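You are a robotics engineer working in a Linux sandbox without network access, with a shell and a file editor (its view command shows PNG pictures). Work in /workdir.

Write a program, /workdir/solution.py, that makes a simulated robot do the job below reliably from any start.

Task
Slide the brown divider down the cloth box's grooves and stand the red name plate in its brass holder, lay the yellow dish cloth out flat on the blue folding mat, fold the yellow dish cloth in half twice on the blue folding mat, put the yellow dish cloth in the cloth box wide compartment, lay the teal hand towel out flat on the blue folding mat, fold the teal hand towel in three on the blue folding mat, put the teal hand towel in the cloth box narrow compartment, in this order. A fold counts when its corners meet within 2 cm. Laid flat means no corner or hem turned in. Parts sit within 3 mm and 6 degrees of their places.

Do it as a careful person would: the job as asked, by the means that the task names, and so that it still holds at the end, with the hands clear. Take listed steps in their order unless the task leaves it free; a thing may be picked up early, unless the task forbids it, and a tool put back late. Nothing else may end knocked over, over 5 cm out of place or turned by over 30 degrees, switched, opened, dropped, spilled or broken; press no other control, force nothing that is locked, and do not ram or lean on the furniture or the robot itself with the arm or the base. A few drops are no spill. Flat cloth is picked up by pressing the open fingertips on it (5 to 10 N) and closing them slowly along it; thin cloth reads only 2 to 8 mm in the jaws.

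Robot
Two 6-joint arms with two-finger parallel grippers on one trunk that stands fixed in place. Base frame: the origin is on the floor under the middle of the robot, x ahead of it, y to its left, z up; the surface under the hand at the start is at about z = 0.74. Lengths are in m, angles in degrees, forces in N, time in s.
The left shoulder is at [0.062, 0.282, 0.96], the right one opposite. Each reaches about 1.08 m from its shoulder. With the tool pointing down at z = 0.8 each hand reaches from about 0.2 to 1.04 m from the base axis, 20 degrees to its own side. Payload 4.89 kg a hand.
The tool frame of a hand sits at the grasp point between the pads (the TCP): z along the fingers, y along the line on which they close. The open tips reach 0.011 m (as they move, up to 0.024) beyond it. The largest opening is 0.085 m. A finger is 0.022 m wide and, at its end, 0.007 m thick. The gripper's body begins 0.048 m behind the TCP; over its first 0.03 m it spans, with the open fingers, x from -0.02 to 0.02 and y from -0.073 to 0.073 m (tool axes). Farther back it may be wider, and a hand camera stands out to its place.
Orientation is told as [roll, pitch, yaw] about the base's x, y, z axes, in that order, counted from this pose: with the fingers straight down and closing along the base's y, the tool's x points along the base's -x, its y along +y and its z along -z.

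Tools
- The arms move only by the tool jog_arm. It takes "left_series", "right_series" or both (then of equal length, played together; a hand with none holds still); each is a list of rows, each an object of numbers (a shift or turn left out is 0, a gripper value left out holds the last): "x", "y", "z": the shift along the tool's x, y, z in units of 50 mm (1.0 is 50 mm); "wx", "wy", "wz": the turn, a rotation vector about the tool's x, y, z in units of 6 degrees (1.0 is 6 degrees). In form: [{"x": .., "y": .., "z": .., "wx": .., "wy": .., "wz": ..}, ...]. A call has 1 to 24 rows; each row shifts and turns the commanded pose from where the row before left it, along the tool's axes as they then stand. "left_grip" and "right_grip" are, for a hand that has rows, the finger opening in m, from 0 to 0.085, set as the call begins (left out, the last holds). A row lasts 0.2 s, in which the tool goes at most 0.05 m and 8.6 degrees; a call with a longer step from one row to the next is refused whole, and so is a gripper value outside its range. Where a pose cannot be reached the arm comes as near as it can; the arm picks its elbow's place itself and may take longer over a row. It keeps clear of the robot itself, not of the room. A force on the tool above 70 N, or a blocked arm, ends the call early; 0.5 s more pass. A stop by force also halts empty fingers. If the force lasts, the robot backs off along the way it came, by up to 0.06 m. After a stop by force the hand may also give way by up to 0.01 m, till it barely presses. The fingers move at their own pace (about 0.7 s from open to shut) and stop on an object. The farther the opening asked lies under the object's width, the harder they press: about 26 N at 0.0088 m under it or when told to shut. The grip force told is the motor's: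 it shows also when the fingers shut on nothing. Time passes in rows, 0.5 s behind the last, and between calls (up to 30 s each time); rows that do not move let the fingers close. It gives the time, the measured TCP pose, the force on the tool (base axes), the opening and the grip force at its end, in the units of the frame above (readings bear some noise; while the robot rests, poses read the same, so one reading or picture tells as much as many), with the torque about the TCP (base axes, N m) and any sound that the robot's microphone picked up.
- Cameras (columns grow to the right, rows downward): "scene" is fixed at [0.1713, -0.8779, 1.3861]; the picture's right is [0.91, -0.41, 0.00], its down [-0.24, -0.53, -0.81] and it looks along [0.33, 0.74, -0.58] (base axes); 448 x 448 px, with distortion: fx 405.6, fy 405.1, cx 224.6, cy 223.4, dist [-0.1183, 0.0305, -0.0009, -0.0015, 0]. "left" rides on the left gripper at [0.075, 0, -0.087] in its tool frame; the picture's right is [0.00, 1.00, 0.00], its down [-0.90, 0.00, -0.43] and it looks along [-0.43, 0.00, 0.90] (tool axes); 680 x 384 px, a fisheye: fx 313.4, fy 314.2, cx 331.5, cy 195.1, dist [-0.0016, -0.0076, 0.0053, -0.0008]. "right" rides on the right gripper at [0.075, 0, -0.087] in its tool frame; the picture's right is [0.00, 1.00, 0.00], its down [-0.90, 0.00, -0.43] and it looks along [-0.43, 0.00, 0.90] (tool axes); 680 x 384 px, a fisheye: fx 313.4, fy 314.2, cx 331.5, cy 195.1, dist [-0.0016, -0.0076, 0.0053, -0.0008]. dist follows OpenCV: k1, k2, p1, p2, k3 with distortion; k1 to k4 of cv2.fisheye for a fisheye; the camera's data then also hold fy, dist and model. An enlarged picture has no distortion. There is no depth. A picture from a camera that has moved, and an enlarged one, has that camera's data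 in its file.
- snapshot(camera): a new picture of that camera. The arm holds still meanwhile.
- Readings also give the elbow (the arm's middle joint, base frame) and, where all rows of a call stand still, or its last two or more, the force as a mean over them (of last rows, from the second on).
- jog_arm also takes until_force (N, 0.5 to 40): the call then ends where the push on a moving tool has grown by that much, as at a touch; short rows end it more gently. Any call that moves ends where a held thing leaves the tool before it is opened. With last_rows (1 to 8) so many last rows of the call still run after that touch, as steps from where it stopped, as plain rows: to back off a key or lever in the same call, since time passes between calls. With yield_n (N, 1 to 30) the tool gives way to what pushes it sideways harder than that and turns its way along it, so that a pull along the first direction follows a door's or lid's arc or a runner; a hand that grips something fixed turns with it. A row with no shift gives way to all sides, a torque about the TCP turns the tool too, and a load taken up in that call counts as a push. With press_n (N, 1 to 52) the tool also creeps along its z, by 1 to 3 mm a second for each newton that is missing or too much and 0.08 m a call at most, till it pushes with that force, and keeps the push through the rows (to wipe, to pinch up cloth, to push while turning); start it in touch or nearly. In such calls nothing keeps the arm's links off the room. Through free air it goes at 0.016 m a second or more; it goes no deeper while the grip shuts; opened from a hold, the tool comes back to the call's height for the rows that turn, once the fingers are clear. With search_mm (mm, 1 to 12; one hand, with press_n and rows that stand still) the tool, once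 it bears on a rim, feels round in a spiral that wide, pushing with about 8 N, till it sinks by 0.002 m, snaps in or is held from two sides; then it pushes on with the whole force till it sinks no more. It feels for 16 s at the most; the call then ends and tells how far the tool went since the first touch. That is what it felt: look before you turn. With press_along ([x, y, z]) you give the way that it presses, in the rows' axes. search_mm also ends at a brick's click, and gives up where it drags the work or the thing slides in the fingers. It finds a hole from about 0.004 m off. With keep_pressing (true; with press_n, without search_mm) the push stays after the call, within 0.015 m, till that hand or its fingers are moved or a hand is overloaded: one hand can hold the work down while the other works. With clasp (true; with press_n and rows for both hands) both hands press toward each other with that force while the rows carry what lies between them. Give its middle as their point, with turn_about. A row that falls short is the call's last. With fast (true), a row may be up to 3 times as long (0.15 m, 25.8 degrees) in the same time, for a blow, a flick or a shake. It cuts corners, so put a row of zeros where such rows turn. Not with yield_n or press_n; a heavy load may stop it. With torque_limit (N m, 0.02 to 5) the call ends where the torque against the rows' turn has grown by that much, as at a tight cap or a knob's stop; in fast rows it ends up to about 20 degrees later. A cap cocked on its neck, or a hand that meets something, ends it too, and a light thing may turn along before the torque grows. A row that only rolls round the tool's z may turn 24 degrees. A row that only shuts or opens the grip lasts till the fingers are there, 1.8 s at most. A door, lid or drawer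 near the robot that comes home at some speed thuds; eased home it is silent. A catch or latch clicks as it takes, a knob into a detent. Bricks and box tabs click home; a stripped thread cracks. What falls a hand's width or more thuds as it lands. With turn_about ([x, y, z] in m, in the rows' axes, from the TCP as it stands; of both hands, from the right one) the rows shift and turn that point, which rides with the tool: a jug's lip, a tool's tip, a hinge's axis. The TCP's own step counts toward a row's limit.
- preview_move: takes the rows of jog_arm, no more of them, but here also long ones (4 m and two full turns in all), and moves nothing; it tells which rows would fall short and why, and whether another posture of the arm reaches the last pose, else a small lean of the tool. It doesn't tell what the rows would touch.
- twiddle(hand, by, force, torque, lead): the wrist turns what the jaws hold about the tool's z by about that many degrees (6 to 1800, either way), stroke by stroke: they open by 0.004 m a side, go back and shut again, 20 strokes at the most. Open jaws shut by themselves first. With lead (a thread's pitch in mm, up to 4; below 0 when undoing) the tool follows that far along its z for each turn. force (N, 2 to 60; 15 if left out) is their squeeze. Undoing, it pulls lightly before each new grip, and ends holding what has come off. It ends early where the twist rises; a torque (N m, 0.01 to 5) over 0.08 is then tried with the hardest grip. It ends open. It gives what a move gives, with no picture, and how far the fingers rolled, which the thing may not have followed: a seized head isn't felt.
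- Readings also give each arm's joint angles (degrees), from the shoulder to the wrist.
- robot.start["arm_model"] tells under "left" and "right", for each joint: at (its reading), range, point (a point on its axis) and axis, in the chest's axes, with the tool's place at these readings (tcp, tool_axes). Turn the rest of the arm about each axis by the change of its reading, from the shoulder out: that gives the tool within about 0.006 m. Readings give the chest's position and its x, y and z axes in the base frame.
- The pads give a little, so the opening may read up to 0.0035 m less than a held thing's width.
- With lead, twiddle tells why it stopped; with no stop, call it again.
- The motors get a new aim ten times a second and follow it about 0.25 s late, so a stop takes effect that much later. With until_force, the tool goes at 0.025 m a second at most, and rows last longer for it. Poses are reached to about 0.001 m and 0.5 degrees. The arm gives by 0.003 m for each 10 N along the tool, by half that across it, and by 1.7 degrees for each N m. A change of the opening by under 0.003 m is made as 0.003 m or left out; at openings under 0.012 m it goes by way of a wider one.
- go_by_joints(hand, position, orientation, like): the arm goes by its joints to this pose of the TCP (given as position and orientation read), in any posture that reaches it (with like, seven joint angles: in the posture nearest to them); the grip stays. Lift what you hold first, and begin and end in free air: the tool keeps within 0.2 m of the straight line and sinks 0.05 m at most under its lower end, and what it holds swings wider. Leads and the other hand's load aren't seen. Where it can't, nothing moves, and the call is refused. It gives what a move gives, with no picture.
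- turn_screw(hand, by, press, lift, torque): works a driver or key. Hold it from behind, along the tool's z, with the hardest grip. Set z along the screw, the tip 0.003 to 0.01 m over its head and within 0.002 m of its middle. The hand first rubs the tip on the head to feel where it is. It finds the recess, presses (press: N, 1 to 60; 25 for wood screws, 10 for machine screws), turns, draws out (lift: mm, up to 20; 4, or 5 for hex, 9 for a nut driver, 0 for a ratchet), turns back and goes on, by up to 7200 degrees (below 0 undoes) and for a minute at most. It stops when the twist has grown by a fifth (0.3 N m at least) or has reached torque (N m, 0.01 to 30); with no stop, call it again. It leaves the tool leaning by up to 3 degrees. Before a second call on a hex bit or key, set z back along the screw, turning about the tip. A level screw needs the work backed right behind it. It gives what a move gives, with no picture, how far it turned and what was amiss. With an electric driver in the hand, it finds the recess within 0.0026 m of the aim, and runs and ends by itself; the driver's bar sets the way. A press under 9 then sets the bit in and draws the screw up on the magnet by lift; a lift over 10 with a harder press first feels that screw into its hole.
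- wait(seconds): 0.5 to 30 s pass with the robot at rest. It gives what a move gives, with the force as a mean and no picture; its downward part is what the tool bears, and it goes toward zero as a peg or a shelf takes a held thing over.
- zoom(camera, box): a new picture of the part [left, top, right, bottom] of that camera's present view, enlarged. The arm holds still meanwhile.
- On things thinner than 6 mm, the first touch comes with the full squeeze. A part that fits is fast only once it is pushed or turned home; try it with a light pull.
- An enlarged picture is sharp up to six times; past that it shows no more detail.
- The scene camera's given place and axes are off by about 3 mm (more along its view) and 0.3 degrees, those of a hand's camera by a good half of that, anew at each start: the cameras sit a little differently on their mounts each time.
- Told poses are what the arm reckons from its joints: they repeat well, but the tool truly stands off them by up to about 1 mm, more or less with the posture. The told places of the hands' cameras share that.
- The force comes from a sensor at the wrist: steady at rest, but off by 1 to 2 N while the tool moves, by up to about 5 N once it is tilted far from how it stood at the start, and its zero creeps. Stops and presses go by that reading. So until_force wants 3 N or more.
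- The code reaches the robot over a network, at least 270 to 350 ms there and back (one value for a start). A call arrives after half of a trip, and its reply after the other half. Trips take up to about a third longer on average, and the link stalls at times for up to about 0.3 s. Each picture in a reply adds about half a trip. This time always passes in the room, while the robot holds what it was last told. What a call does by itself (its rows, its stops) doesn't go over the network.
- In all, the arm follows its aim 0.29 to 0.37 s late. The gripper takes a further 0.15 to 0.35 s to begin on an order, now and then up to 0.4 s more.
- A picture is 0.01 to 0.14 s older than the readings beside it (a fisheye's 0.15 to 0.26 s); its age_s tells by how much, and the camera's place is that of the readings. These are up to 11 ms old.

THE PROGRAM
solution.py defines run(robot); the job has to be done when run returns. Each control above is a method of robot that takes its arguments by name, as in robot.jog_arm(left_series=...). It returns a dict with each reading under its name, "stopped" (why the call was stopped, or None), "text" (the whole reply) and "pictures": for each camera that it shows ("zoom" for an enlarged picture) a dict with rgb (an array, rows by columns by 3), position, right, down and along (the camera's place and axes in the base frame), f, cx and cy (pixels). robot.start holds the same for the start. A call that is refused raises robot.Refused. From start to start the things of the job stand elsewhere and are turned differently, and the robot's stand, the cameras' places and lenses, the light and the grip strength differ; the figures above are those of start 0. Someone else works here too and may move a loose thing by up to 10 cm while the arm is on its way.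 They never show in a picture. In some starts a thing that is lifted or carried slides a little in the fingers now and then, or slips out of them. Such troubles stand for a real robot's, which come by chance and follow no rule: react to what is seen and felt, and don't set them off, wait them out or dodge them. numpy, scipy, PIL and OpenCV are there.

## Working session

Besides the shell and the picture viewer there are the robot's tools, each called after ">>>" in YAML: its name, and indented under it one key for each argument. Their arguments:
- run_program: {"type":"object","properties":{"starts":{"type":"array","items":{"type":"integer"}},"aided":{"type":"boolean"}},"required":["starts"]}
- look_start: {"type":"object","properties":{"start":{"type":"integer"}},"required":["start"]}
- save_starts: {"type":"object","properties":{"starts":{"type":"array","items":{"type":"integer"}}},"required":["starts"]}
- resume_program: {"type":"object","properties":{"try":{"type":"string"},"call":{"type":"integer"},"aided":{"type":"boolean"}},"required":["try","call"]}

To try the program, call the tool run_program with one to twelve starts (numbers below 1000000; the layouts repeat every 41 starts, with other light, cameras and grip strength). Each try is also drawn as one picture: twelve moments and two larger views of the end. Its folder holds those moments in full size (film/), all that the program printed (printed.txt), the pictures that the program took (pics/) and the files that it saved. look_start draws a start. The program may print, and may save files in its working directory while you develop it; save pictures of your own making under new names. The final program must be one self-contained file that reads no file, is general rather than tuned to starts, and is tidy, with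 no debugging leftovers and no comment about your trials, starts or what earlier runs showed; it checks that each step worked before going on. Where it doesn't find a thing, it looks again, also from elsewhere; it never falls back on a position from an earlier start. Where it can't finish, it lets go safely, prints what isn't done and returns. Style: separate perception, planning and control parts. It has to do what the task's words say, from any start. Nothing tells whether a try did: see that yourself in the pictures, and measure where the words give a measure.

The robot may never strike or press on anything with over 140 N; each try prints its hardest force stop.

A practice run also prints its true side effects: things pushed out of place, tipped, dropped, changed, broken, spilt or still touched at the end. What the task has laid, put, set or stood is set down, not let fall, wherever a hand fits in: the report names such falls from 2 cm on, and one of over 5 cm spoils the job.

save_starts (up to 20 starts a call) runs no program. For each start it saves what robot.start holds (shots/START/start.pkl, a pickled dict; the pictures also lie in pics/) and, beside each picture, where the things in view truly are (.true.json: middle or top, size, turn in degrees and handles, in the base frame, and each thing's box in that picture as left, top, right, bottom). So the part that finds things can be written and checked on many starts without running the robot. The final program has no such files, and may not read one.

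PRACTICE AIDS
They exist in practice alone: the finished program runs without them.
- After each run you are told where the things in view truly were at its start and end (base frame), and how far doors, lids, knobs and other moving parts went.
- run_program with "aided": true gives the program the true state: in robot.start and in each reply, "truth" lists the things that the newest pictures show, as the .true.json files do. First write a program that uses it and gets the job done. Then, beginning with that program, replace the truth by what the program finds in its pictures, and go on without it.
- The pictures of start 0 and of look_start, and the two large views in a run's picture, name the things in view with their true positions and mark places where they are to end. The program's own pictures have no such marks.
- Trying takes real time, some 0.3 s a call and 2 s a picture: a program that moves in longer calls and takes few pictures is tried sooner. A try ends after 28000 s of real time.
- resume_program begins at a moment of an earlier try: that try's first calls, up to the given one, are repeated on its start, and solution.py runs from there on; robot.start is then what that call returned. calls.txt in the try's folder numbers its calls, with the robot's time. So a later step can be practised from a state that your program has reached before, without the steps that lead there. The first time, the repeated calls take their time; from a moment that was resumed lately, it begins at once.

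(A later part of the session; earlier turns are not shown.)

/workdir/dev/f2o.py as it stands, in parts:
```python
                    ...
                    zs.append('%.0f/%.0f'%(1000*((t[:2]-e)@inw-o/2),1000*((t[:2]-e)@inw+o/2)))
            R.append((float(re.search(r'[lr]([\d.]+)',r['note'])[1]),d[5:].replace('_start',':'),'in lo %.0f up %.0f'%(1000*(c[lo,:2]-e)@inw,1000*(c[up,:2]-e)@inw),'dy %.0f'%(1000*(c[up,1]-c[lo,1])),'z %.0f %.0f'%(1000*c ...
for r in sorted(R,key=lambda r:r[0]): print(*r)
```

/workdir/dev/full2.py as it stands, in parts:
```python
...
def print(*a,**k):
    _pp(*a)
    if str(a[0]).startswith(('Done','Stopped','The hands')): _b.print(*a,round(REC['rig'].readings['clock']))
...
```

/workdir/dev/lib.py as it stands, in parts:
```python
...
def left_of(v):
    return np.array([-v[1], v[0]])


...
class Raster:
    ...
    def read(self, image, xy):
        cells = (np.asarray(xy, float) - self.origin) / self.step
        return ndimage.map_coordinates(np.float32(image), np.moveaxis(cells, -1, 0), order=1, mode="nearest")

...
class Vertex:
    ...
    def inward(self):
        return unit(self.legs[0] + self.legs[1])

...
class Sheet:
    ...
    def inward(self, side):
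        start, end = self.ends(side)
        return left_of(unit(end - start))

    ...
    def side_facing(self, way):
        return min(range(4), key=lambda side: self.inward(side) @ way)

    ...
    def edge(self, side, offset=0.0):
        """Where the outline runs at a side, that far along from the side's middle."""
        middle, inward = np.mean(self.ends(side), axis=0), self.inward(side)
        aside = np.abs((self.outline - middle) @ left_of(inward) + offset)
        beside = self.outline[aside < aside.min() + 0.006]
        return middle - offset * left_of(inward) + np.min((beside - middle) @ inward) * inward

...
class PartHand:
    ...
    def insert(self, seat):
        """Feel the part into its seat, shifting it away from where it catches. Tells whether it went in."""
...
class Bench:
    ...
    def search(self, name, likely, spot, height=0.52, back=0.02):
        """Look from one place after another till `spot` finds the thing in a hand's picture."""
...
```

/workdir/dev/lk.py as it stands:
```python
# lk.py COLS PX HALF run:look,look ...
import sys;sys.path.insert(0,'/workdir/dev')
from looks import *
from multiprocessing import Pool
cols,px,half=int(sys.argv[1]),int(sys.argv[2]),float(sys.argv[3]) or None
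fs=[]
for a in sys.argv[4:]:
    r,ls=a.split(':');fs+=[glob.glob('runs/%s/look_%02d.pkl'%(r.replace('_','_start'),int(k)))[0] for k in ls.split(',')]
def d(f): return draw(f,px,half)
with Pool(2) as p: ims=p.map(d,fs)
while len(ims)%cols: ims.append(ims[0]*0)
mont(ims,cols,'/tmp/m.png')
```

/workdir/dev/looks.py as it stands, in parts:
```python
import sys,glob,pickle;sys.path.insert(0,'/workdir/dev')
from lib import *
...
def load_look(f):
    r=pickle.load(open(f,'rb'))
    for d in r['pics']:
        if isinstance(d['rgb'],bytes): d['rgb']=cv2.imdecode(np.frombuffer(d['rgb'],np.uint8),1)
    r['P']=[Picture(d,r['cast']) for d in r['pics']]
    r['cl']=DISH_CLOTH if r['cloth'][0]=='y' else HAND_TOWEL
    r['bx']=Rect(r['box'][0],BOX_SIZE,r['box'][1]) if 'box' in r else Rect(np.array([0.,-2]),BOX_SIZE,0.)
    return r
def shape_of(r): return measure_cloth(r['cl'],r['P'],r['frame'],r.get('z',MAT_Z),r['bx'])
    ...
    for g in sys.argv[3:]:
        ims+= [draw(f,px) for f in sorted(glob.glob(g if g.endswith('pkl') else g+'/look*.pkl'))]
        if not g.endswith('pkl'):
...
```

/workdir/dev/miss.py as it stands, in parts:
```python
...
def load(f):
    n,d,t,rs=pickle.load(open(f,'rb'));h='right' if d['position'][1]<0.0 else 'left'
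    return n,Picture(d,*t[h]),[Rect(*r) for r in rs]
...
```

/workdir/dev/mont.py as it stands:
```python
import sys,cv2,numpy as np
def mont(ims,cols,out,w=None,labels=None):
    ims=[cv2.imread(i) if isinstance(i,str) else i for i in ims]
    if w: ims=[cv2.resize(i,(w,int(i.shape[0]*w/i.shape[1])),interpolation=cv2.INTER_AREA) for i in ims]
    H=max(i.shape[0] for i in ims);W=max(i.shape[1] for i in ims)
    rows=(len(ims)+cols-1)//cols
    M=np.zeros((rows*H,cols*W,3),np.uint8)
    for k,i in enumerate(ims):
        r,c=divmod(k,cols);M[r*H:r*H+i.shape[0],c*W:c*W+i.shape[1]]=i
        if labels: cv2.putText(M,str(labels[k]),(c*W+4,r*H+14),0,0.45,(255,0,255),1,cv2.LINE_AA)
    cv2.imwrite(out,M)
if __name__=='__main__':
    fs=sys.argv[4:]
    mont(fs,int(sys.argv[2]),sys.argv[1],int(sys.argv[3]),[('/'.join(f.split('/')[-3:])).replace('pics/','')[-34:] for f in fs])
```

```bash
cd /workdir && cat > dev/hp.py <<'EOF'
import sys,re;sys.path.insert(0,'/workdir/dev')
from looks import *
from multiprocessing import Pool
jobs=[]
for d in sys.argv[1:]:
    fs=sorted(glob.glob(d+'/look*.pkl'));R=[pickle.load(open(f,'rb')) for f in fs]
    for k in range(1,len(R)-2):
        if R[k]['cloth'][0]=='y' and 'FLIP' in R[k]['note'] and '/' in R[k]['note'] and 'FLIP' in R[k+1]['note'] and '/' not in R[k+1]['note']:
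            jobs.append((d,fs[k],fs[k+1],R[k+1]['note'],R[k+2]['note'][:12]))
def prof(sh,side,off):
    s=sh.sheet;e=s.edge(side,off);i=s.inward(side);t=left_of(i)
    base=np.percentile(sh.heights[sh.mask],20)
    e=sh.seen[np.linalg.norm(sh.outline-e,axis=1).argmin()]
    return ' '.join('%4.1f'%(1000*(np.mean(sh.raster.read(sh.heights,np.array([e+d*i+u*t for u in np.linspace(-.012,.012,7)])))-base)) for d in (.004,.011,.018,.027,.036,.053))
def f(j):
    d,a,b,n,n2=j;A=shape_of(load_look(a));B=shape_of(load_look(b))
    sd=A.sheet.side_facing([1,0]);sb=B.sheet.side_facing([1,0])
    return float(re.search(r'[lr]([\d.]+)',n)[1]),'%-13s %-22s %-12s bot %s | top %s | H %s'%(d[5:],n.replace('FLIP ','').replace('LOOSE ',''),n2,prof(A,sd,0.091),prof(A,sd,-0.091),prof(B,sb,0.02))
with Pool(2) as p:
    for r in sorted(p.map(f,jobs)): print(r[1])
EOF
time python3 dev/hp.py runs/07[5679]* runs/080*
```

```text
075_start30   l2.7 l3.2              STOW r6.8    bot  1.7  2.4  2.1  1.5 -0.3  0.0 | top  2.7  3.8  3.0  0.6  0.0 -0.4 | H  3.2  2.7  1.7 -0.4 -0.7  0.7
076_start33   l3.1 l4.3              STOW r5.5    bot  1.6  2.2  2.7  2.7  2.6  1.8 | top  5.6  2.5  2.3  1.4  1.0  2.0 | H  0.9  3.1  3.0  1.2  0.7  0.9
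076_start35   l3.1 l1.7              UNFOLD r2.7  bot  3.4  5.5  3.0  1.4  1.4  0.3 | top  2.4  2.0  3.1  2.1  1.5  0.4 | H  0.8  2.3  2.9  3.1  1.4  0.4
076_start6    l3.2 l1.6                           bot -0.3  2.0  1.9  1.4  0.7  0.2 | top  5.3  5.1  4.4  2.7  1.0  1.7 | H  2.2  1.9  1.9  2.0  2.5  4.1
076_start6    l3.2 l2.3              UNFOLD r5.2  bot  6.8  4.1  3.2  2.9  2.5  0.3 | top  5.6  4.6  3.0  1.9  2.7  0.5 | H  0.9  1.3  1.7  0.3 -0.7  0.1
079_start1    l3.2 !PINCH            FLIP l6.4 l2 bot  7.2  2.7  0.2  0.3  1.7  0.6 | top  3.4  6.3  3.7  1.1  1.3  0.9 | H  2.9  2.8  2.4  4.0  3.6  2.1
080_start111  l3.2 !PINCH            FLIP l3.5 !P bot  2.4  0.7  0.4  1.0  1.7  1.9 | top -0.4  0.0 -0.2  0.0 -0.9 -0.9 | H  2.0  1.4  1.5  1.3  1.3  0.1
076_start36   l3.6 l1.6              STOW r3.2    bot  7.7 12.6  7.6  6.5  0.1  2.9 | top  3.6  3.3  2.2  4.3  3.2  1.1 | H  0.3  1.7  1.0 -0.0 -0.3 -0.0
079_start8    l3.6 !PINCH            BAD UNFOLD l bot  1.8  1.0  1.0  0.6  1.1  1.5 | top  0.5  0.3  0.6 -0.0  0.1 -0.0 | H  4.6  8.9 11.1 10.7  8.5  3.3
080_start100  l3.6 !PINCH            FLIP l8.8 l2 bot  4.7  3.1  1.5  2.0  1.2 -0.8 | top  7.1  3.6  2.0  1.7  0.7  0.1 | H  1.9  2.9  2.6  1.9  1.3  1.0
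075_start33   l3.9 l2.7              STOW r8.2    bot  1.9  1.6  2.4  3.2  2.9  0.9 | top  3.5  3.1  3.8  4.3  3.3  3.1 | H  2.3  2.6  2.1  1.2  1.0  0.7
080_start106  l3.9 !PINCH            FLIP l3.1 !P bot  6.5  4.0  2.9  3.4  3.0  0.3 | top  3.6  3.9  3.1  2.1  1.7 -0.0 | H  4.8  5.4  4.5  3.3  2.2 -0.3
080_start106  l3.9 !PINCH            foldBAD UNFO bot  6.6  4.0  2.9  1.0  1.3  1.8 | top  0.6  1.0  0.6  1.0  0.7  0.8 | H 12.0 14.2 15.7 11.1  5.1  2.3
075_start36   l4.0 l2.4              STOW r6.8    bot  1.6  0.1 -0.3 -1.3 -0.9 -0.1 | top  1.0  1.7  1.3  0.6  2.9  3.6 | H  1.3  2.8  3.4  6.4  7.0  5.6
079_start5    l4.1 !PINCH            BAD UNFOLD l bot  1.7  1.6  1.0  0.7  1.6  1.1 | top  7.2  3.7  1.5  4.0  3.0  3.1 | H  5.4  8.7  8.3  6.5  5.1  4.3
079_start17   l4.4 !PINCH            FLIP r3.1 !P bot  5.8  3.6  2.0  1.3  0.8  0.1 | top  6.6  3.6  2.3  1.4  0.7  0.3 | H  1.6  2.9  2.8  1.3  0.3 -0.4
080_start111  l4.5 l3.5              foldBAD UNFO bot 11.6  4.9  1.7  0.6  0.1 -0.1 | top  3.2  4.9  5.3  3.9  3.5  1.6 | H 10.5 11.9  6.3  1.6 -0.3  2.0
079_start17   l4.7 l2.9              OK UNFOLD l3 bot  1.3  1.4  0.9  0.8  0.7  0.9 | top  0.8  1.1  1.4  1.1  1.0 -0.7 | H  0.9  2.0  0.4  0.1 -0.1  0.6
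080_start108  l4.7 l2.8              foldOK STOW  bot  3.3  2.1  0.9  3.8  4.5  3.1 | top  4.4  3.8  2.5  2.6  1.7  0.7 | H  2.1  3.9  4.4  3.0  1.0  0.2
075_start37   l4.8 l2.4              UNFOLD !NOPA bot  4.3  3.1  0.4  1.2  0.2 -0.1 | top  6.1  3.4  1.0  1.8  1.1 -0.1 | H  1.0  1.5  1.6  0.7 -0.4 -1.3
076_start37   l4.8 l2.8              UNFOLD r2.4  bot  6.3  3.9  1.3  2.2  1.0 -0.9 | top  4.3  2.7  0.7  0.3  0.3  0.0 | H  1.3  3.1  2.3  0.6  0.3  1.9
077_start37   l4.8 l2.4              STOW r6.0    bot  6.0  4.4  2.7 -0.0  0.1  0.4 | top  3.0  2.1  0.5 -0.3 -0.6  0.3 | H  0.1  1.3  1.1  0.6 -0.4 -1.1
080_start107  l4.8 l3.6              foldBAD UNFO bot  1.6  3.0  2.5  0.0 -0.1  1.4 | top  3.1  5.5  3.7  0.7 -0.1  0.1 | H  0.7  3.1  2.4  3.9  3.4  0.7
079_start20   l5.6 l2.4              OK UNFOLD l2 bot  0.0  1.0  0.8 -0.2  0.4  1.6 | top  0.8  2.9  2.3  1.6  1.4  1.6 | H  2.3  2.4  1.5  1.2  0.6  0.0
075_start37   l6.0 l3.2              STOW r4.8    bot  1.6  4.9  5.0  1.3  0.9  2.0 | top  7.4  4.1  2.3  3.4  2.4  1.6 | H  3.0  5.5  3.6  3.4  3.1  2.2
076_start19   l6.0 l2.4              UNFOLD r1.5  bot  0.2  1.3  1.6  0.5  0.4  2.5 | top -0.2  2.0  1.2 -0.6  1.3 -0.6 | H -0.9 -0.3 -0.0 -1.1 -0.9 -0.6
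076_start39   l6.0 l2.4              STOW r6.8    bot  6.4  3.6  1.9  1.3  1.4  0.4 | top  5.3  3.8  2.3  1.6  1.6  0.1 | H  2.0  2.0  2.0  1.3  1.4  0.3
077_start22   l6.0 l3.6              UNFOLD r0.0  bot  0.5  0.7  0.7  0.7  0.9  1.0 | top  0.9  0.9  0.9  1.0  0.3  0.4 | H  1.1  2.2  2.1  0.6  1.2  1.5
075_start31   l6.1 l2.5              STOW r7.2    bot  2.0  3.9  3.7  2.8  2.3  1.1 | top  2.6  3.8  3.5  1.0  0.8  0.4 | H  2.5  1.6  1.0  0.9  0.9 -0.6
077_start35   l6.1 l2.4              TOP s l3.1   bot  3.3  2.3  1.8  2.0  1.3  0.0 | top  5.2  3.4  1.9  2.4  1.1  0.1 | H  3.6  4.2  3.7  3.0  1.4  0.3
077_start48   l6.1 l2.3              STOW r6.8    bot  5.9  3.6  1.6  0.6 -0.6 -0.6 | top  4.6  3.1  2.6  2.0  0.6 -0.0 | H -0.2  0.7  0.9  0.0 -0.9  0.2
079_start35   l6.1 l2.4              OK UNFOLD l3 bot  4.7  3.9  2.0  0.9  0.8  0.0 | top  5.4  4.0  3.9  3.0  2.6  3.6 | H  1.4  2.3  1.6  0.1  0.4  0.1
079_start8    l6.1 l2.7              OK           bot  6.3  4.1  2.6  2.3  2.6  2.2 | top  6.5  3.5  2.7  2.3  1.3 -0.0 | H  1.0  2.7  2.6  0.9  0.0  0.1
079_start12   l6.3 l2.3              OK UNFOLD l2 bot  2.1  0.6 -0.1  0.1  1.6  0.2 | top  1.2  0.8  0.9  1.3  0.4  1.3 | H  0.7  1.5  2.3  0.8  0.1  0.7
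080_start101  l6.3 l1.5              foldBAD UNFO bot  2.6  3.6  3.0  3.6  2.9 -0.4 | top  2.2  3.3  3.5  3.8  5.1  1.6 | H  3.9  4.4  3.1  3.2  2.7 -0.3
080_start101  l6.3 l3.7              TOP s l6.7   bot  3.9  2.3  0.6  0.7 -0.0  1.9 | top  3.4  3.0  2.7  2.1  3.8  4.1 | H  1.0  3.3  2.9  2.6  3.2  2.4
076_start3    l6.4 l2.5              UNFOLD r2.5  bot  1.0  1.4  0.2  2.1  3.0  2.6 | top  0.9  0.7  1.7  0.6  0.7  0.6 | H  1.0  1.7  2.3  2.9  4.3  3.3
077_start36   r6.4 r2.0              TOP s r2.8   bot  3.7  4.4  3.5  3.1  2.6  2.5 | top  0.2  0.7  1.0  1.1  0.5 -0.1 | H  9.2  9.4  9.1  8.6  8.7  8.3
077_start63   l6.4 l2.4              STOW r6.4    bot -0.4 -0.2  0.1  0.4  0.3 -0.8 | top  2.7  1.5  1.2  1.0  1.1  1.0 | H  2.3  2.0  0.6  0.0  0.2  0.4
079_start20   l6.4 l2.4              OK           bot  2.3  4.6  4.1  1.9  1.2  1.4 | top  5.3  4.3  1.9  0.2  1.9  3.2 | H  3.0  4.0  3.4  0.4  0.0  0.0
080_start104  l6.4 l2.5              foldOK STOW  bot  0.5  1.8  1.6  1.8  1.9  1.2 | top  1.4  2.1  1.5  1.3  1.9  0.0 | H  0.1  1.0  0.8  0.3  0.2  0.4
077_start39   l6.5 l2.4              STOW r6.0    bot  7.2  3.9  3.1  2.0  1.6 -0.0 | top  6.9  3.6  3.2  1.3  1.3 -0.0 | H  1.1  1.4  1.2  1.0  0.4  0.3
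077_start48   l6.5 l2.3              UNFOLD r3.0  bot -0.5  1.0  1.8  0.8  1.1  1.6 | top  1.4  2.3  2.1  2.1  1.9  2.3 | H -1.0 -0.7  0.8 -0.6  0.6  0.8
079_start16   l6.5 l2.4              TOP s l10.3  bot -0.3  0.6  1.2  0.2  1.3  2.2 | top  4.5  2.2  1.3  1.1  1.9  1.3 | H  4.3  4.8  4.3  3.5  2.7  1.8
079_start35   l6.5 l3.1              TOP s l4.4   bot  5.4  3.4  2.3  2.2  2.4  1.7 | top  7.5  3.8  2.6  2.9  3.4  0.6 | H  2.3  2.4  2.3  1.5  0.8  0.1
075_start40   l6.7 l2.2              STOW r6.3    bot  1.1  2.0  1.8  1.4  1.4  2.0 | top  3.4  1.6  1.7  1.3  1.4 -0.4 | H -0.6  0.4  2.0  0.1 -0.4 -1.3
079_start15   l6.7 l4.5              OK UNFOLD l3 bot  4.1  3.5  2.1  0.9 -0.1  1.1 | top  3.3  2.6  1.1  1.3  1.7  1.8 | H  1.1  1.6  1.0 -0.0  0.3  0.4
079_start16   l6.7 l2.4              OK UNFOLD l2 bot  0.8  1.0 -0.2 -0.1  0.5  1.3 | top  0.7  2.1  1.4  0.8 -0.1  0.8 | H  1.7  1.5  1.1  0.7  0.4  0.8
075_start39   l6.8 l2.4              STOW r5.6    bot  1.5  4.0  3.5  1.0  0.3  0.3 | top  2.3  3.9  3.5  1.0  0.3  0.3 | H  3.0  2.7  3.9  4.5  4.1  1.0
077_start58   l6.8 l2.3              STOW r4.7    bot  0.2 -0.2  0.6  0.5  1.0  1.1 | top  1.0  1.2  0.7  1.1  1.1  0.7 | H  0.4  0.7  0.5  0.3  0.4  0.1
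079_start2    l6.8 l4.3              TOP s l2.3   bot  4.7  2.6  1.3  1.0  1.1  0.1 | top  4.6  2.9  1.3  1.5  1.1  0.3 | H  3.0  3.0  2.0  0.9  0.3  0.7
080_start103  l6.8 l2.4              foldOK STOW  bot  3.1  2.1  2.5  1.4  2.8  0.4 | top  2.9  2.6  1.3  1.4  2.6  0.3 | H -0.6  1.8 -0.3  1.0  0.5 -2.0
075_start38   l6.9 l2.8              STOW r6.0    bot  0.7  0.9  0.9  0.9  1.0  1.0 | top  1.0  1.0  1.3  1.9  1.1  0.3 | H  0.1  1.4  1.6  0.1 -0.3  0.0
080_start110  l7.2 l2.4              foldOK STOW  bot  5.1  2.8  2.0  2.6  1.8  0.0 | top  4.1  3.0  1.9  1.0  1.6  0.7 | H  1.2  2.6  2.3  0.9  0.5  0.6
079_start5    l7.9 l4.8              TOP s l3.6   bot  4.8  4.8  5.9  8.4  4.6  0.7 | top  4.0  4.1  3.6  2.3  1.6  0.7 | H  2.5  2.8  4.2  4.7  4.1 -0.3
080_start106  l8.2 l2.3              foldOK STOW  bot  5.1  4.8  4.3  3.6  1.4 -0.3 | top  5.5  7.4  5.5  2.3  2.0  1.6 | H  7.7  7.2  6.7  7.6  6.6  5.3
077_start17   r8.8 r2.9              UNFOLD r3.1  bot  2.3  3.0  2.4  2.7  2.5  1.7 | top -0.1  1.5  0.6  1.0  0.5  1.2 | H  0.9  1.5  1.0  1.0  1.3  2.7
080_start107  l8.8 l2.7              foldOK STOW  bot  6.1  3.2  2.4  2.6  2.3 -0.6 | top  4.8  2.8  0.9  0.0  1.5  0.1 | H  1.1  2.9  2.8  2.4  2.0  0.6
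080_start102  l9.2 l2.2              TOP s l3.3   bot  6.1  3.6  2.0  1.5  2.1  0.6 | top  5.7  2.8  2.0  1.9  0.6 -0.6 | H  1.3  4.2  4.3  1.5  0.8  1.7
080_start109  l9.5 l2.5              TOP s l2.5   bot  1.0  3.5  2.6  2.8  1.4  0.5 | top  0.6  2.0  1.3  0.1  0.2 -0.4 | H  0.3  1.3  1.4  1.8  2.8  2.8
079_start15   l9.6 l6.7              TOP s l2.6   bot  5.3  2.8  0.7 -0.1  1.1  0.4 | top  5.6  4.0  1.1  0.1  1.3 -1.3 | H  3.0  5.6  4.8  1.7  0.5  0.6
080_start102  l9.6 l3.3              foldOK STOW  bot  5.5  3.4  1.8  0.5  1.5 -0.2 | top  2.7  2.9  0.7  0.4  1.7 -0.4 | H  1.6  2.2  1.8  0.4  0.2 -0.1
080_start100  l10.4 l2.8             foldBAD UNFO bot  5.7  2.3  0.1 -0.3 -0.3 -0.9 | top  4.5  3.1  2.0  2.2  2.4 -0.1 | H  3.5  3.6  2.7  2.2  1.4  1.0
075_start35   l11.2 l2.0             UNFOLD !NOPA bot  5.8  2.4  0.0  0.1 -0.2 -0.1 | top  3.4  2.7  2.2  3.4  2.4 -0.3 | H  6.3  5.1  3.6  2.6  0.7  1.0
real	1m7.654s
user	1m59.265s
sys	0m8.507s
```

```bash
cd /workdir && python3 dev/lk.py 7 285 0.17 080_100:19,20,21,22,23,24,25 080_111:8,9,10,11,12,15,17 080_109:3,5,6,7,8,10,11 080_110:3,4,6 080_103:3,4,5,6 080_101:13,14,15,16,17,18,19
```

```text
(no output)
```

View /tmp/m.png

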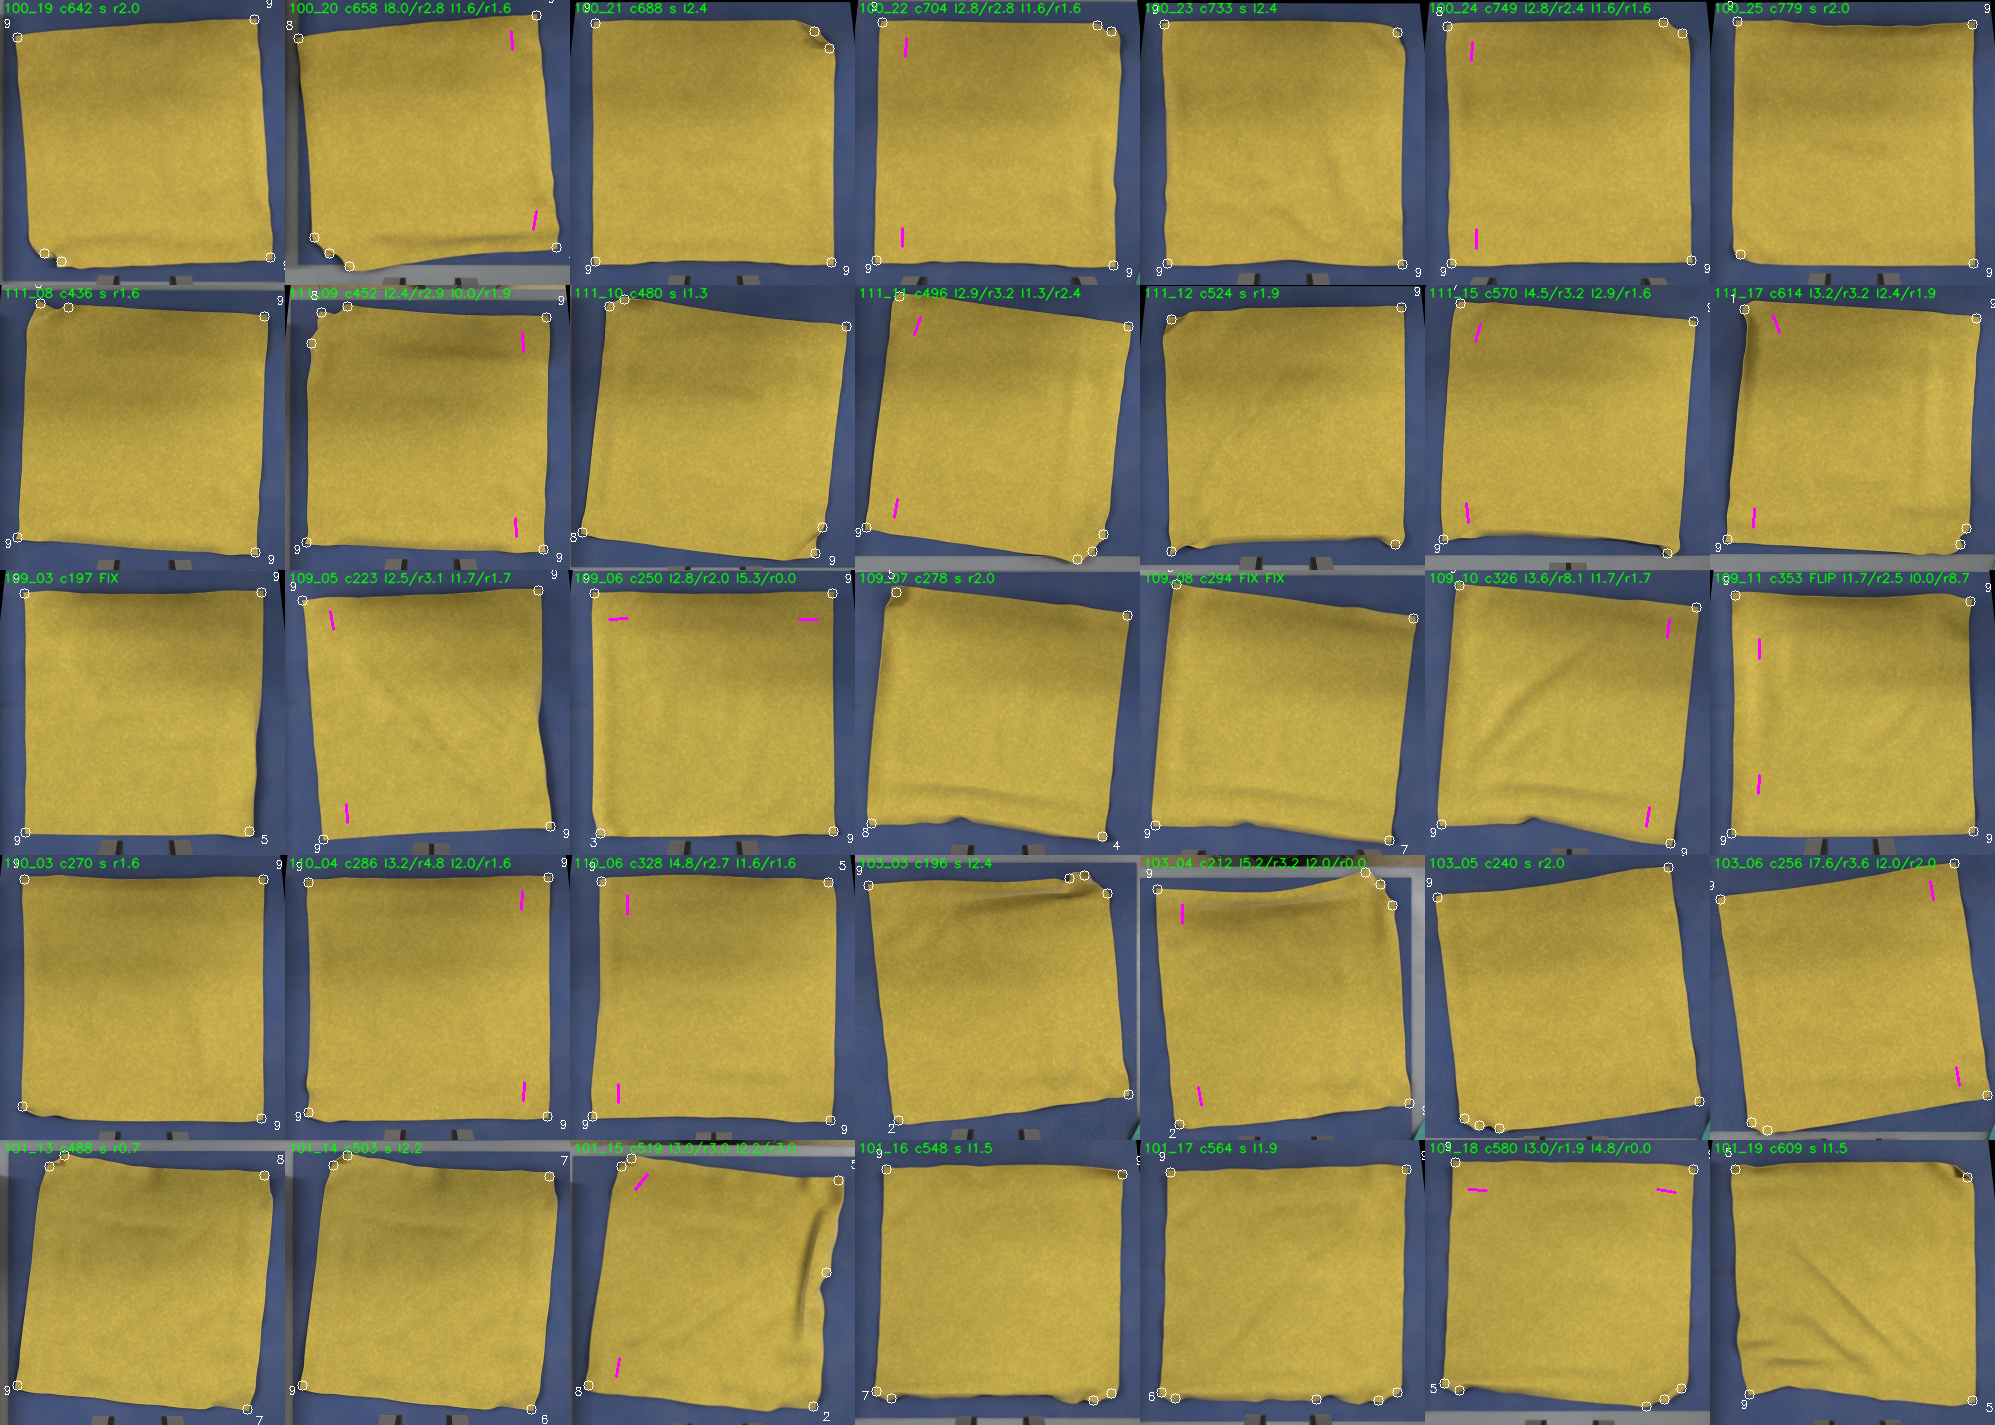

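```bash
cd /workdir && cat src/41_job_parts.py src/31_part_hands.py src/22_plan_parts.py; grep -n "def set_upright" -A22 src/13_parts.py
```

```text
class PartJob:
    """Takes a part from wherever it stands or has fallen and fits it into the box."""

    def __init__(self, bench, part):
        self.bench, self.rig, self.part = bench, bench.rig, part
        self.likely = bench.mat.world([0.6 * MAT_SIZE[0], -0.1])

    def fit(self):
        bench, rig, part = self.bench, self.rig, self.part
        for _ in range(9):
            seat = part.seat(bench.find_box())
            place = bench.find_part(part, self.likely)
            self.likely = place.centre[:2]
            started = part.offset(place, seat) < 0.006 and part.corners(place)[:, 2].max() < BOX_FLOOR_Z + part.height + 0.02
            if started and press_home(rig, pressing_poses(part, seat)) < 0.002:
                bench.fitted.append(part)
                return
            legs = plan_fitting(part, place, seat, bench.mat, rig.obstacles)
            if legs:
                self.bring_to_seat(legs)
            else:
                self.lay_on_mat(place)
        raise StepFailed(f"the {part.name} does not sit in its place")

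    def carry(self, hand, goal):
        """Lift the held part and bring it over the goal. Tells whether it is still held."""
        lifted, over = carrying_frames(self.part, hand.held_frame(), goal, self.rig.obstacles)
        arrived = hand.carry(lifted, speed=0.1) and hand.carry(over)
        self.likely = hand.held_frame().centre[:2]
        return arrived

    def fetch(self, leg):
        """Pick the part up and carry it over the leg's goal. Tells the hand; or None."""
        hand = PartHand(self.rig, leg.grasp)
        if hand.take(leg.start) and self.carry(hand, leg.goal):
            return hand
        self.give_up(hand)
        return None

    def give_up(self, hand):
        """Let go; what is still held is first lowered till it rests on something."""
        if hand.holding():
            self.rig.touch_down(hand.hand, self.rig.pose(hand.hand).at(TABLE_Z), 4.0)
        hand.let_go()

    def lay_on_mat(self, place):
        """Move a part that cannot go straight to its seat to where it is easy to take."""
        leg = plan_leg(self.part, place, lying_on(self.bench.mat), HANDS, self.rig.obstacles)
        if leg is None:
            raise StepFailed(f"the {self.part.name} lies where no hand can take it")
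        hand = self.fetch(leg)
        if hand:
            hand.set_down(leg.goal)
            hand.let_go()

    def change_hands(self, giver, leg):
        """The other hand takes the part and carries it over the leg's goal. Tells that hand; or None."""
        rig, taker = self.rig, PartHand(self.rig, leg.grasp)
        if not taker.take(leg.start, **{giver.hand: rig.pose(giver.hand)}):
            giver, taker = taker, giver
        giver.let_go()
        rig.travel({taker.hand: rig.pose(taker.hand)})
        if taker.hand == leg.grasp.hand and self.carry(taker, leg.goal):
            return taker
        self.give_up(taker)
        return None

    def bring_to_seat(self, legs):
        bench, part = self.bench, self.part
        hand = self.fetch(legs[0])
        if hand and len(legs) > 1:
            hand = self.change_hands(hand, legs[1])
        if hand is None:
            return
        seat = legs[-1].goal
        for _ in range(2):
            if box_stayed(self.rig.snapshot(hand.hand), bench.box):
                break
            seat = max(part.alike(part.seat(bench.find_box())), key=lambda frame: np.trace(frame.axes.T @ seat.axes))
            self.carry(hand, seat)
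        if hand.holding() and hand.insert(seat):
            hand.let_go()
            return
        if hand.holding():
            self.carry(hand, Frame(lying_on(bench.mat).centre, seat.axes))
        self.give_up(hand)


SEATING_FORCE = 9.0


class PartHand:
    """Picking up a part, carrying it and feeling it into its seat."""

    def __init__(self, rig, grasp):
        self.rig, self.grasp, self.hand = rig, grasp, grasp.hand

    def holding(self):
        return -0.0042 < self.rig.opening(self.hand) - self.grasp.width < 0.003

    def held_frame(self):
        pose = self.rig.pose(self.hand)
        axes = pose.axes @ self.grasp.axes.T
        return Frame(pose.tip - axes @ self.grasp.tip, axes)

    def take(self, frame, **others):
        """Feel down onto the part, more narrowly if a finger meets something, and grip it. Tells whether it is held."""
        rig, hand, grasp = self.rig, self.hand, self.grasp
        if not rig.travel({hand: grasp.pose(frame, back=APPROACH), **others}, grip={hand: grasp.opening}):
            return False
        short = rig.touch_down(hand, grasp.pose(frame), 5.0)
        if short > 0.003:
            rig.move({hand: grasp.pose(frame, back=short + 0.002)}, grip=grasp.width + 0.006)
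            short = rig.touch_down(hand, grasp.pose(frame), 8.0)
        if short < GRIP_DEPTH - 0.006:
            rig.hold([hand], grip=max(grasp.width - 0.015, 0.0))
        self.grasp = replace(grasp, tip=grasp.tip - short * grasp.axes[:, 2])
        return self.holding()

    def carry(self, frame, speed=0.2):
        goal = within_reach(self.hand, self.grasp.pose(frame), spare=0.004)
        return not self.rig.move({self.hand: goal}, speed=speed) and self.holding()

    def set_down(self, frame):
        self.carry(frame.raised(0.012), speed=0.1)
        self.rig.touch_down(self.hand, self.grasp.pose(frame.raised(-0.002)), 4.0)

    def feel_in(self, aim):
        """Lower the part past the rim in stages. Tells None if it went in; else the twist of what it caught on."""
        rig, hand = self.rig, self.hand
        rim = BOX_RIM_Z - BOX_FLOOR_Z
        self.carry(aim.raised(rim + 0.012), speed=0.1)
        free = rig.steady_torque(hand)
        for depth, force in ((0.0035, 4.0), (0.010, SEATING_FORCE), (0.018, SEATING_FORCE)):
            short = rig.touch_down(hand, self.grasp.pose(aim.raised(rim - depth)), force)
            twist = (rig.steady_torque(hand) - free) @ aim.axes[:, 0]
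            if short > 0.0027 or abs(twist) > 0.15:
                return twist
        rig.touch_down(hand, self.grasp.pose(aim.raised(-0.004)), SEATING_FORCE)
        return None

    def insert(self, seat):
        """Feel the part into its seat, shifting it away from where it catches. Tells whether it went in."""
        away = None
        for across, along in ((0, 0), (0, 1.4), (0, -1.4), (0, 2.8), (-3.5, 0), (3.5, 0), (0, -2.8), (0, 4.2)):
            twist = self.feel_in(seat.moved(np.array([across, along * (away or 0.0), 0.0]) / 1000.0))
            if twist is None or not self.holding():
                return self.holding()
            away = away or -np.copysign(1.0, twist)
        self.carry(seat.raised(BOX_RIM_Z - BOX_FLOOR_Z + 0.03), speed=0.1)
        return False

    def let_go(self):
        self.rig.hold([self.hand], grip=self.grasp.opening)
        self.rig.move({self.hand: self.grasp.pose(self.held_frame(), back=APPROACH)}, speed=0.1)


def press_home(rig, poses):
    """Push on a part's top edge. Tells how far above the poses it was felt at most."""
    heights = []
    for pose in poses:
        rig.travel({FITTING_HAND: pose.shifted(z=0.03)}, clear=pose.tip[2] + 0.03, grip=0.0)
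        heights.append(rig.touch_down(FITTING_HAND, pose.shifted(z=-0.005), SEATING_FORCE) - 0.005)
    return max(heights)


# =============================================================================
# Planning: the divider and the name plate
# =============================================================================

FITTING_HAND = "right"
GRIP_DEPTH, APPROACH, MOST_LEAN = 0.021, 0.052, 52.0


@dataclass
class Grasp:
    """A hand's hold on a part: its shut fingertips and its axes in the part's frame, and the width it takes."""
    hand: str
    tip: np.ndarray
    axes: np.ndarray
    width: float

    @property
    def opening(self):
        return self.width + 0.014

    def pose(self, frame, back=0.0):
        axes = frame.axes @ self.axes
        pose = Pose.from_tool(frame.world(self.tip) - (TIP_REACH + back) * axes[:, 2], axes)
        return replace(pose, yaw=wrap(pose.yaw, around=arm_plane(self.hand, pose)[0]), opening=self.opening)

    def lean(self, frame):
        return np.degrees(np.arccos(np.clip(-frame.axes[2] @ self.axes[:, 2], -1.0, 1.0)))

    def kept_above(self, frame, floor):
        """Drawn back so far that no corner of a fingertip is under the floor."""
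        rises = frame.axes[2] @ self.axes
        shortening = 0.013 * (self.width / WIDE_OPEN) ** 2.3
        lowest = frame.world(self.tip)[2] - shortening * rises[2] - FINGER_HALF_WIDTH * abs(rises[0])
        lowest -= (self.width / 2 + FINGERTIP) * abs(rises[1])
        return replace(self, tip=self.tip + max(floor - lowest, 0.0) / rises[2] * self.axes[:, 2])


@dataclass
class Leg:
    """One hand takes a part from one frame to another."""
    grasp: Grasp
    start: Frame
    goal: Frame


def possible_grasps(part, hands):
    """Grasps across each size of the part that fits the jaws, from all round; each with its handicap."""
    places = (0.0, -0.04, 0.04, -0.08, 0.08) if part.length > 0.2 else (0.0,)
    for axis, angle in product(np.flatnonzero(part.size < WIDE_OPEN - 0.014), range(0, 360, 5)):
        closing = np.eye(3)[axis]
        fingers = rotation(angle * closing) @ np.eye(3)[axis - 1]
        beyond = GRIP_DEPTH - np.min((part.size / 2 - [0.0, 0.0, 0.6 * part.lettering]) / np.abs(fingers).clip(1e-6))
        for hand, along, sign in product(hands, places, (1, -1)):
            tip = [0.0, along, 0.6 * part.lettering] + beyond * fingers
            axes = np.column_stack([sign * np.cross(closing, fingers), sign * closing, fingers])
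            yield Grasp(hand, tip, axes, part.size[axis]), 200 * abs(along) + 30 * (hand != FITTING_HAND) + 30 * part.size[axis]


def can_hold(part, grasp, frame, obstacles):
    """Whether the hand reaches the part in this frame, with room for itself and for lifting it."""
    poses = [grasp.pose(frame), grasp.pose(frame, back=APPROACH), grasp.pose(frame.raised(0.045))]
    centres, radii = hand_spheres(grasp.hand, poses[0])
    from_part = np.linalg.norm((np.abs(frame.local(centres)) - part.size / 2).clip(0), axis=1) - radii
    return (from_part[radii > 0.018].min() > ROOM_CLEARANCE
            and all(spare_reach(grasp.hand, pose) > 0.008 and room_gap(grasp.hand, pose, obstacles) > 0.0
                    and abs(pose.yaw - arm_plane(grasp.hand, pose)[0]) < WRIST_RANGE for pose in poses))


def plan_leg(part, start, goal, hands, obstacles, taker=None):
    """The Leg with the most upright grasp that works at both ends and leaves room for a taker; or None."""
    options = [(np.hypot(grasp.lean(start), grasp.lean(end)) + handicap - np.trace(start.axes.T @ end.axes), grasp, end)
               for grasp, handicap in possible_grasps(part, hands) if grasp.lean(start) < MOST_LEAN
               for end in part.alike(goal) if grasp.lean(end) < MOST_LEAN]
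    floor = max(part.corners(start)[:, 2].min() - 0.002, TABLE_Z)
    beside = {taker.grasp.hand: taker.grasp.pose(taker.start)} if taker else {}
    for _, grasp, end in sorted(options, key=lambda option: option[0]):
        grasp = grasp.kept_above(start, floor)
        if (can_hold(part, grasp, start, obstacles) and can_hold(part, grasp, end, obstacles)
                and hand_gap({grasp.hand: grasp.pose(end), **beside}) > 2 * HAND_CLEARANCE):
            return Leg(grasp, start, end)
    return None


def lying_on(mat):
    """A part flat on the mat, its top toward the robot."""
    return Frame(at_height(mat.world([0.0, -0.02]), MAT_Z + PART_THICKNESS / 2), rotation([0.0, -90.0, 0.0]))


def plan_fitting(part, place, seat, mat, obstacles):
    """Legs to the seat: one, or two if a long part has to change hands to be turned up; none if neither works."""
    direct = plan_leg(part, place, seat, HANDS, obstacles)
    if direct or part.length < 0.2:
        return [direct] if direct else []
    between_hands = Frame(at_height(mat.world([-0.03, 0.0]), TABLE_Z + 0.13), rotation([45, 0, 0]) @ rotation([0, 0, 90]))
    second = plan_leg(part, between_hands, seat, [FITTING_HAND], obstacles)
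    first = second and plan_leg(part, place, between_hands, [OTHER[FITTING_HAND]], obstacles, second)
    return [first, second] if first else []


def carrying_frames(part, start, goal, obstacles):
    """The part raised over both ends of its way: just clear of what stands between, higher if it is to be turned."""
    way = np.linspace(start.centre, goal.centre, 20)
    level = max([BOX_RIM_Z] + [obstacle.top for obstacle in obstacles if obstacle.top < TABLE_Z + 0.1
                               and obstacle.footprint.overhang(way).min() < part.length / 2 + 0.02]) + 0.012
    if np.trace(start.axes.T @ goal.axes) < 2.7:
        level += 0.06
    return [frame.raised(max(level - part.corners(frame)[:, 2].min(), 0.0)) for frame in (start, goal)]


def pressing_poses(part, seat):
    """Shut fingertips on the part's top edge: near both ends of a long part, on the middle of a short one."""
    places = (-0.3, 0.3) if part.length > 0.2 else (0.0,)
    return [within_reach(FITTING_HAND, Pose(seat.world([0.0, share, 0.5] * part.size), bearing(seat.axes[:, 0])), spare=0.008)
            for share in places]


178:def set_upright(frame):
179-    """The frame without a tilt that is too small to be told from none."""
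180-    up = frame.axes[2] * np.sign(frame.axes[2, 2])
181-    return frame.moved(turn=np.degrees([-up[1], up[0], 0.0])) if abs(up[0]) < 0.06 and abs(up[1]) < 0.02 else frame
182-
183-
```

```bash
cd /workdir && cat > dev/pl.py <<'EOF'
import sys,re,ast
for p in sys.argv[1:]:
    out=[];last=None
    for l in open(p+'/log.txt'):
        if l.startswith('Done'):
            out.append('DONE')
            if 'plate' in l: break
        m=re.match(r'  #(\d+) jog (\d+) rows real ([\d.]+) clock ([\d.]+) (\{.*?\})',l)
        if not m: continue
        g=re.findall(r"\('r', (\[.*?\]), ([-\d.]+), (\[.*?\]), (\[.*?\]), ([\d.]+)",l)
        if not g: continue
        t,y,le,f,o=g[0];st='hold' if 0.002<float(o)<0.012 else 'empty' if float(o)<=0.002 else 'wide' if float(o)>.03 else 'open'
        tail=l[l.rindex(')')+1:].strip() if 'stopped' not in l else l[l.index('stopped'):][:70]
        if (st!=last and 'hold' in (st,last)) or 'stopped' in l or 'thud' in l or 'search' in m[5]: out.append('%s %s%s %s y%s %s'%(m[4],st,' SEARCH'*('search' in m[5]),[round(v,3) for v in ast.literal_eval(t)],y,tail[:60]))
        last=st
    print('==',p);print('\n'.join(out))
EOF
python3 dev/pl.py runs/080_start{106,111,104} | cut -c1-130
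```

```text
== runs/080_start106
43.5 hold [0.752, -0.093, 0.771] y84.7 
108.9 open [0.521, 0.0, 0.774] y90.3 
138.4 hold [0.522, 0.0, 0.768] y-89.6 
158.8 open [0.497, -0.329, 0.772] y-89.7 
DONE
214.6 hold [0.813, -0.098, 0.795] y-94.8 
218.7 empty [0.696, -0.328, 0.836] y-89.8 stopped in row 7 (right hand): the held thing left the tool;
DONE
== runs/080_start111
44.0 hold [0.923, -0.172, 0.771] y-92.3 
63.6 open [0.645, -0.429, 0.771] y-90.0 
DONE
230.0 hold [0.669, -0.099, 0.793] y-90.1 
234.3 empty [0.839, -0.426, 0.836] y-90.1 stopped in row 10 (right hand): the held thing left the tool
DONE
== runs/080_start104
43.7 hold [0.74, -0.038, 0.77] y-92.9 
64.0 open [0.493, -0.382, 0.784] y-90.1 
92.7 hold [0.493, -0.381, 0.786] y-90.5 
123.4 open [0.494, -0.38, 0.77] y-89.9 
DONE
182.7 hold [0.797, -0.04, 0.796] y87.2 
272.4 open [0.519, -0.052, 0.792] y90.4 
301.3 hold [0.518, -0.052, 0.793] y90.3 
321.8 open [0.691, -0.386, 0.797] y89.7 
DONE
```

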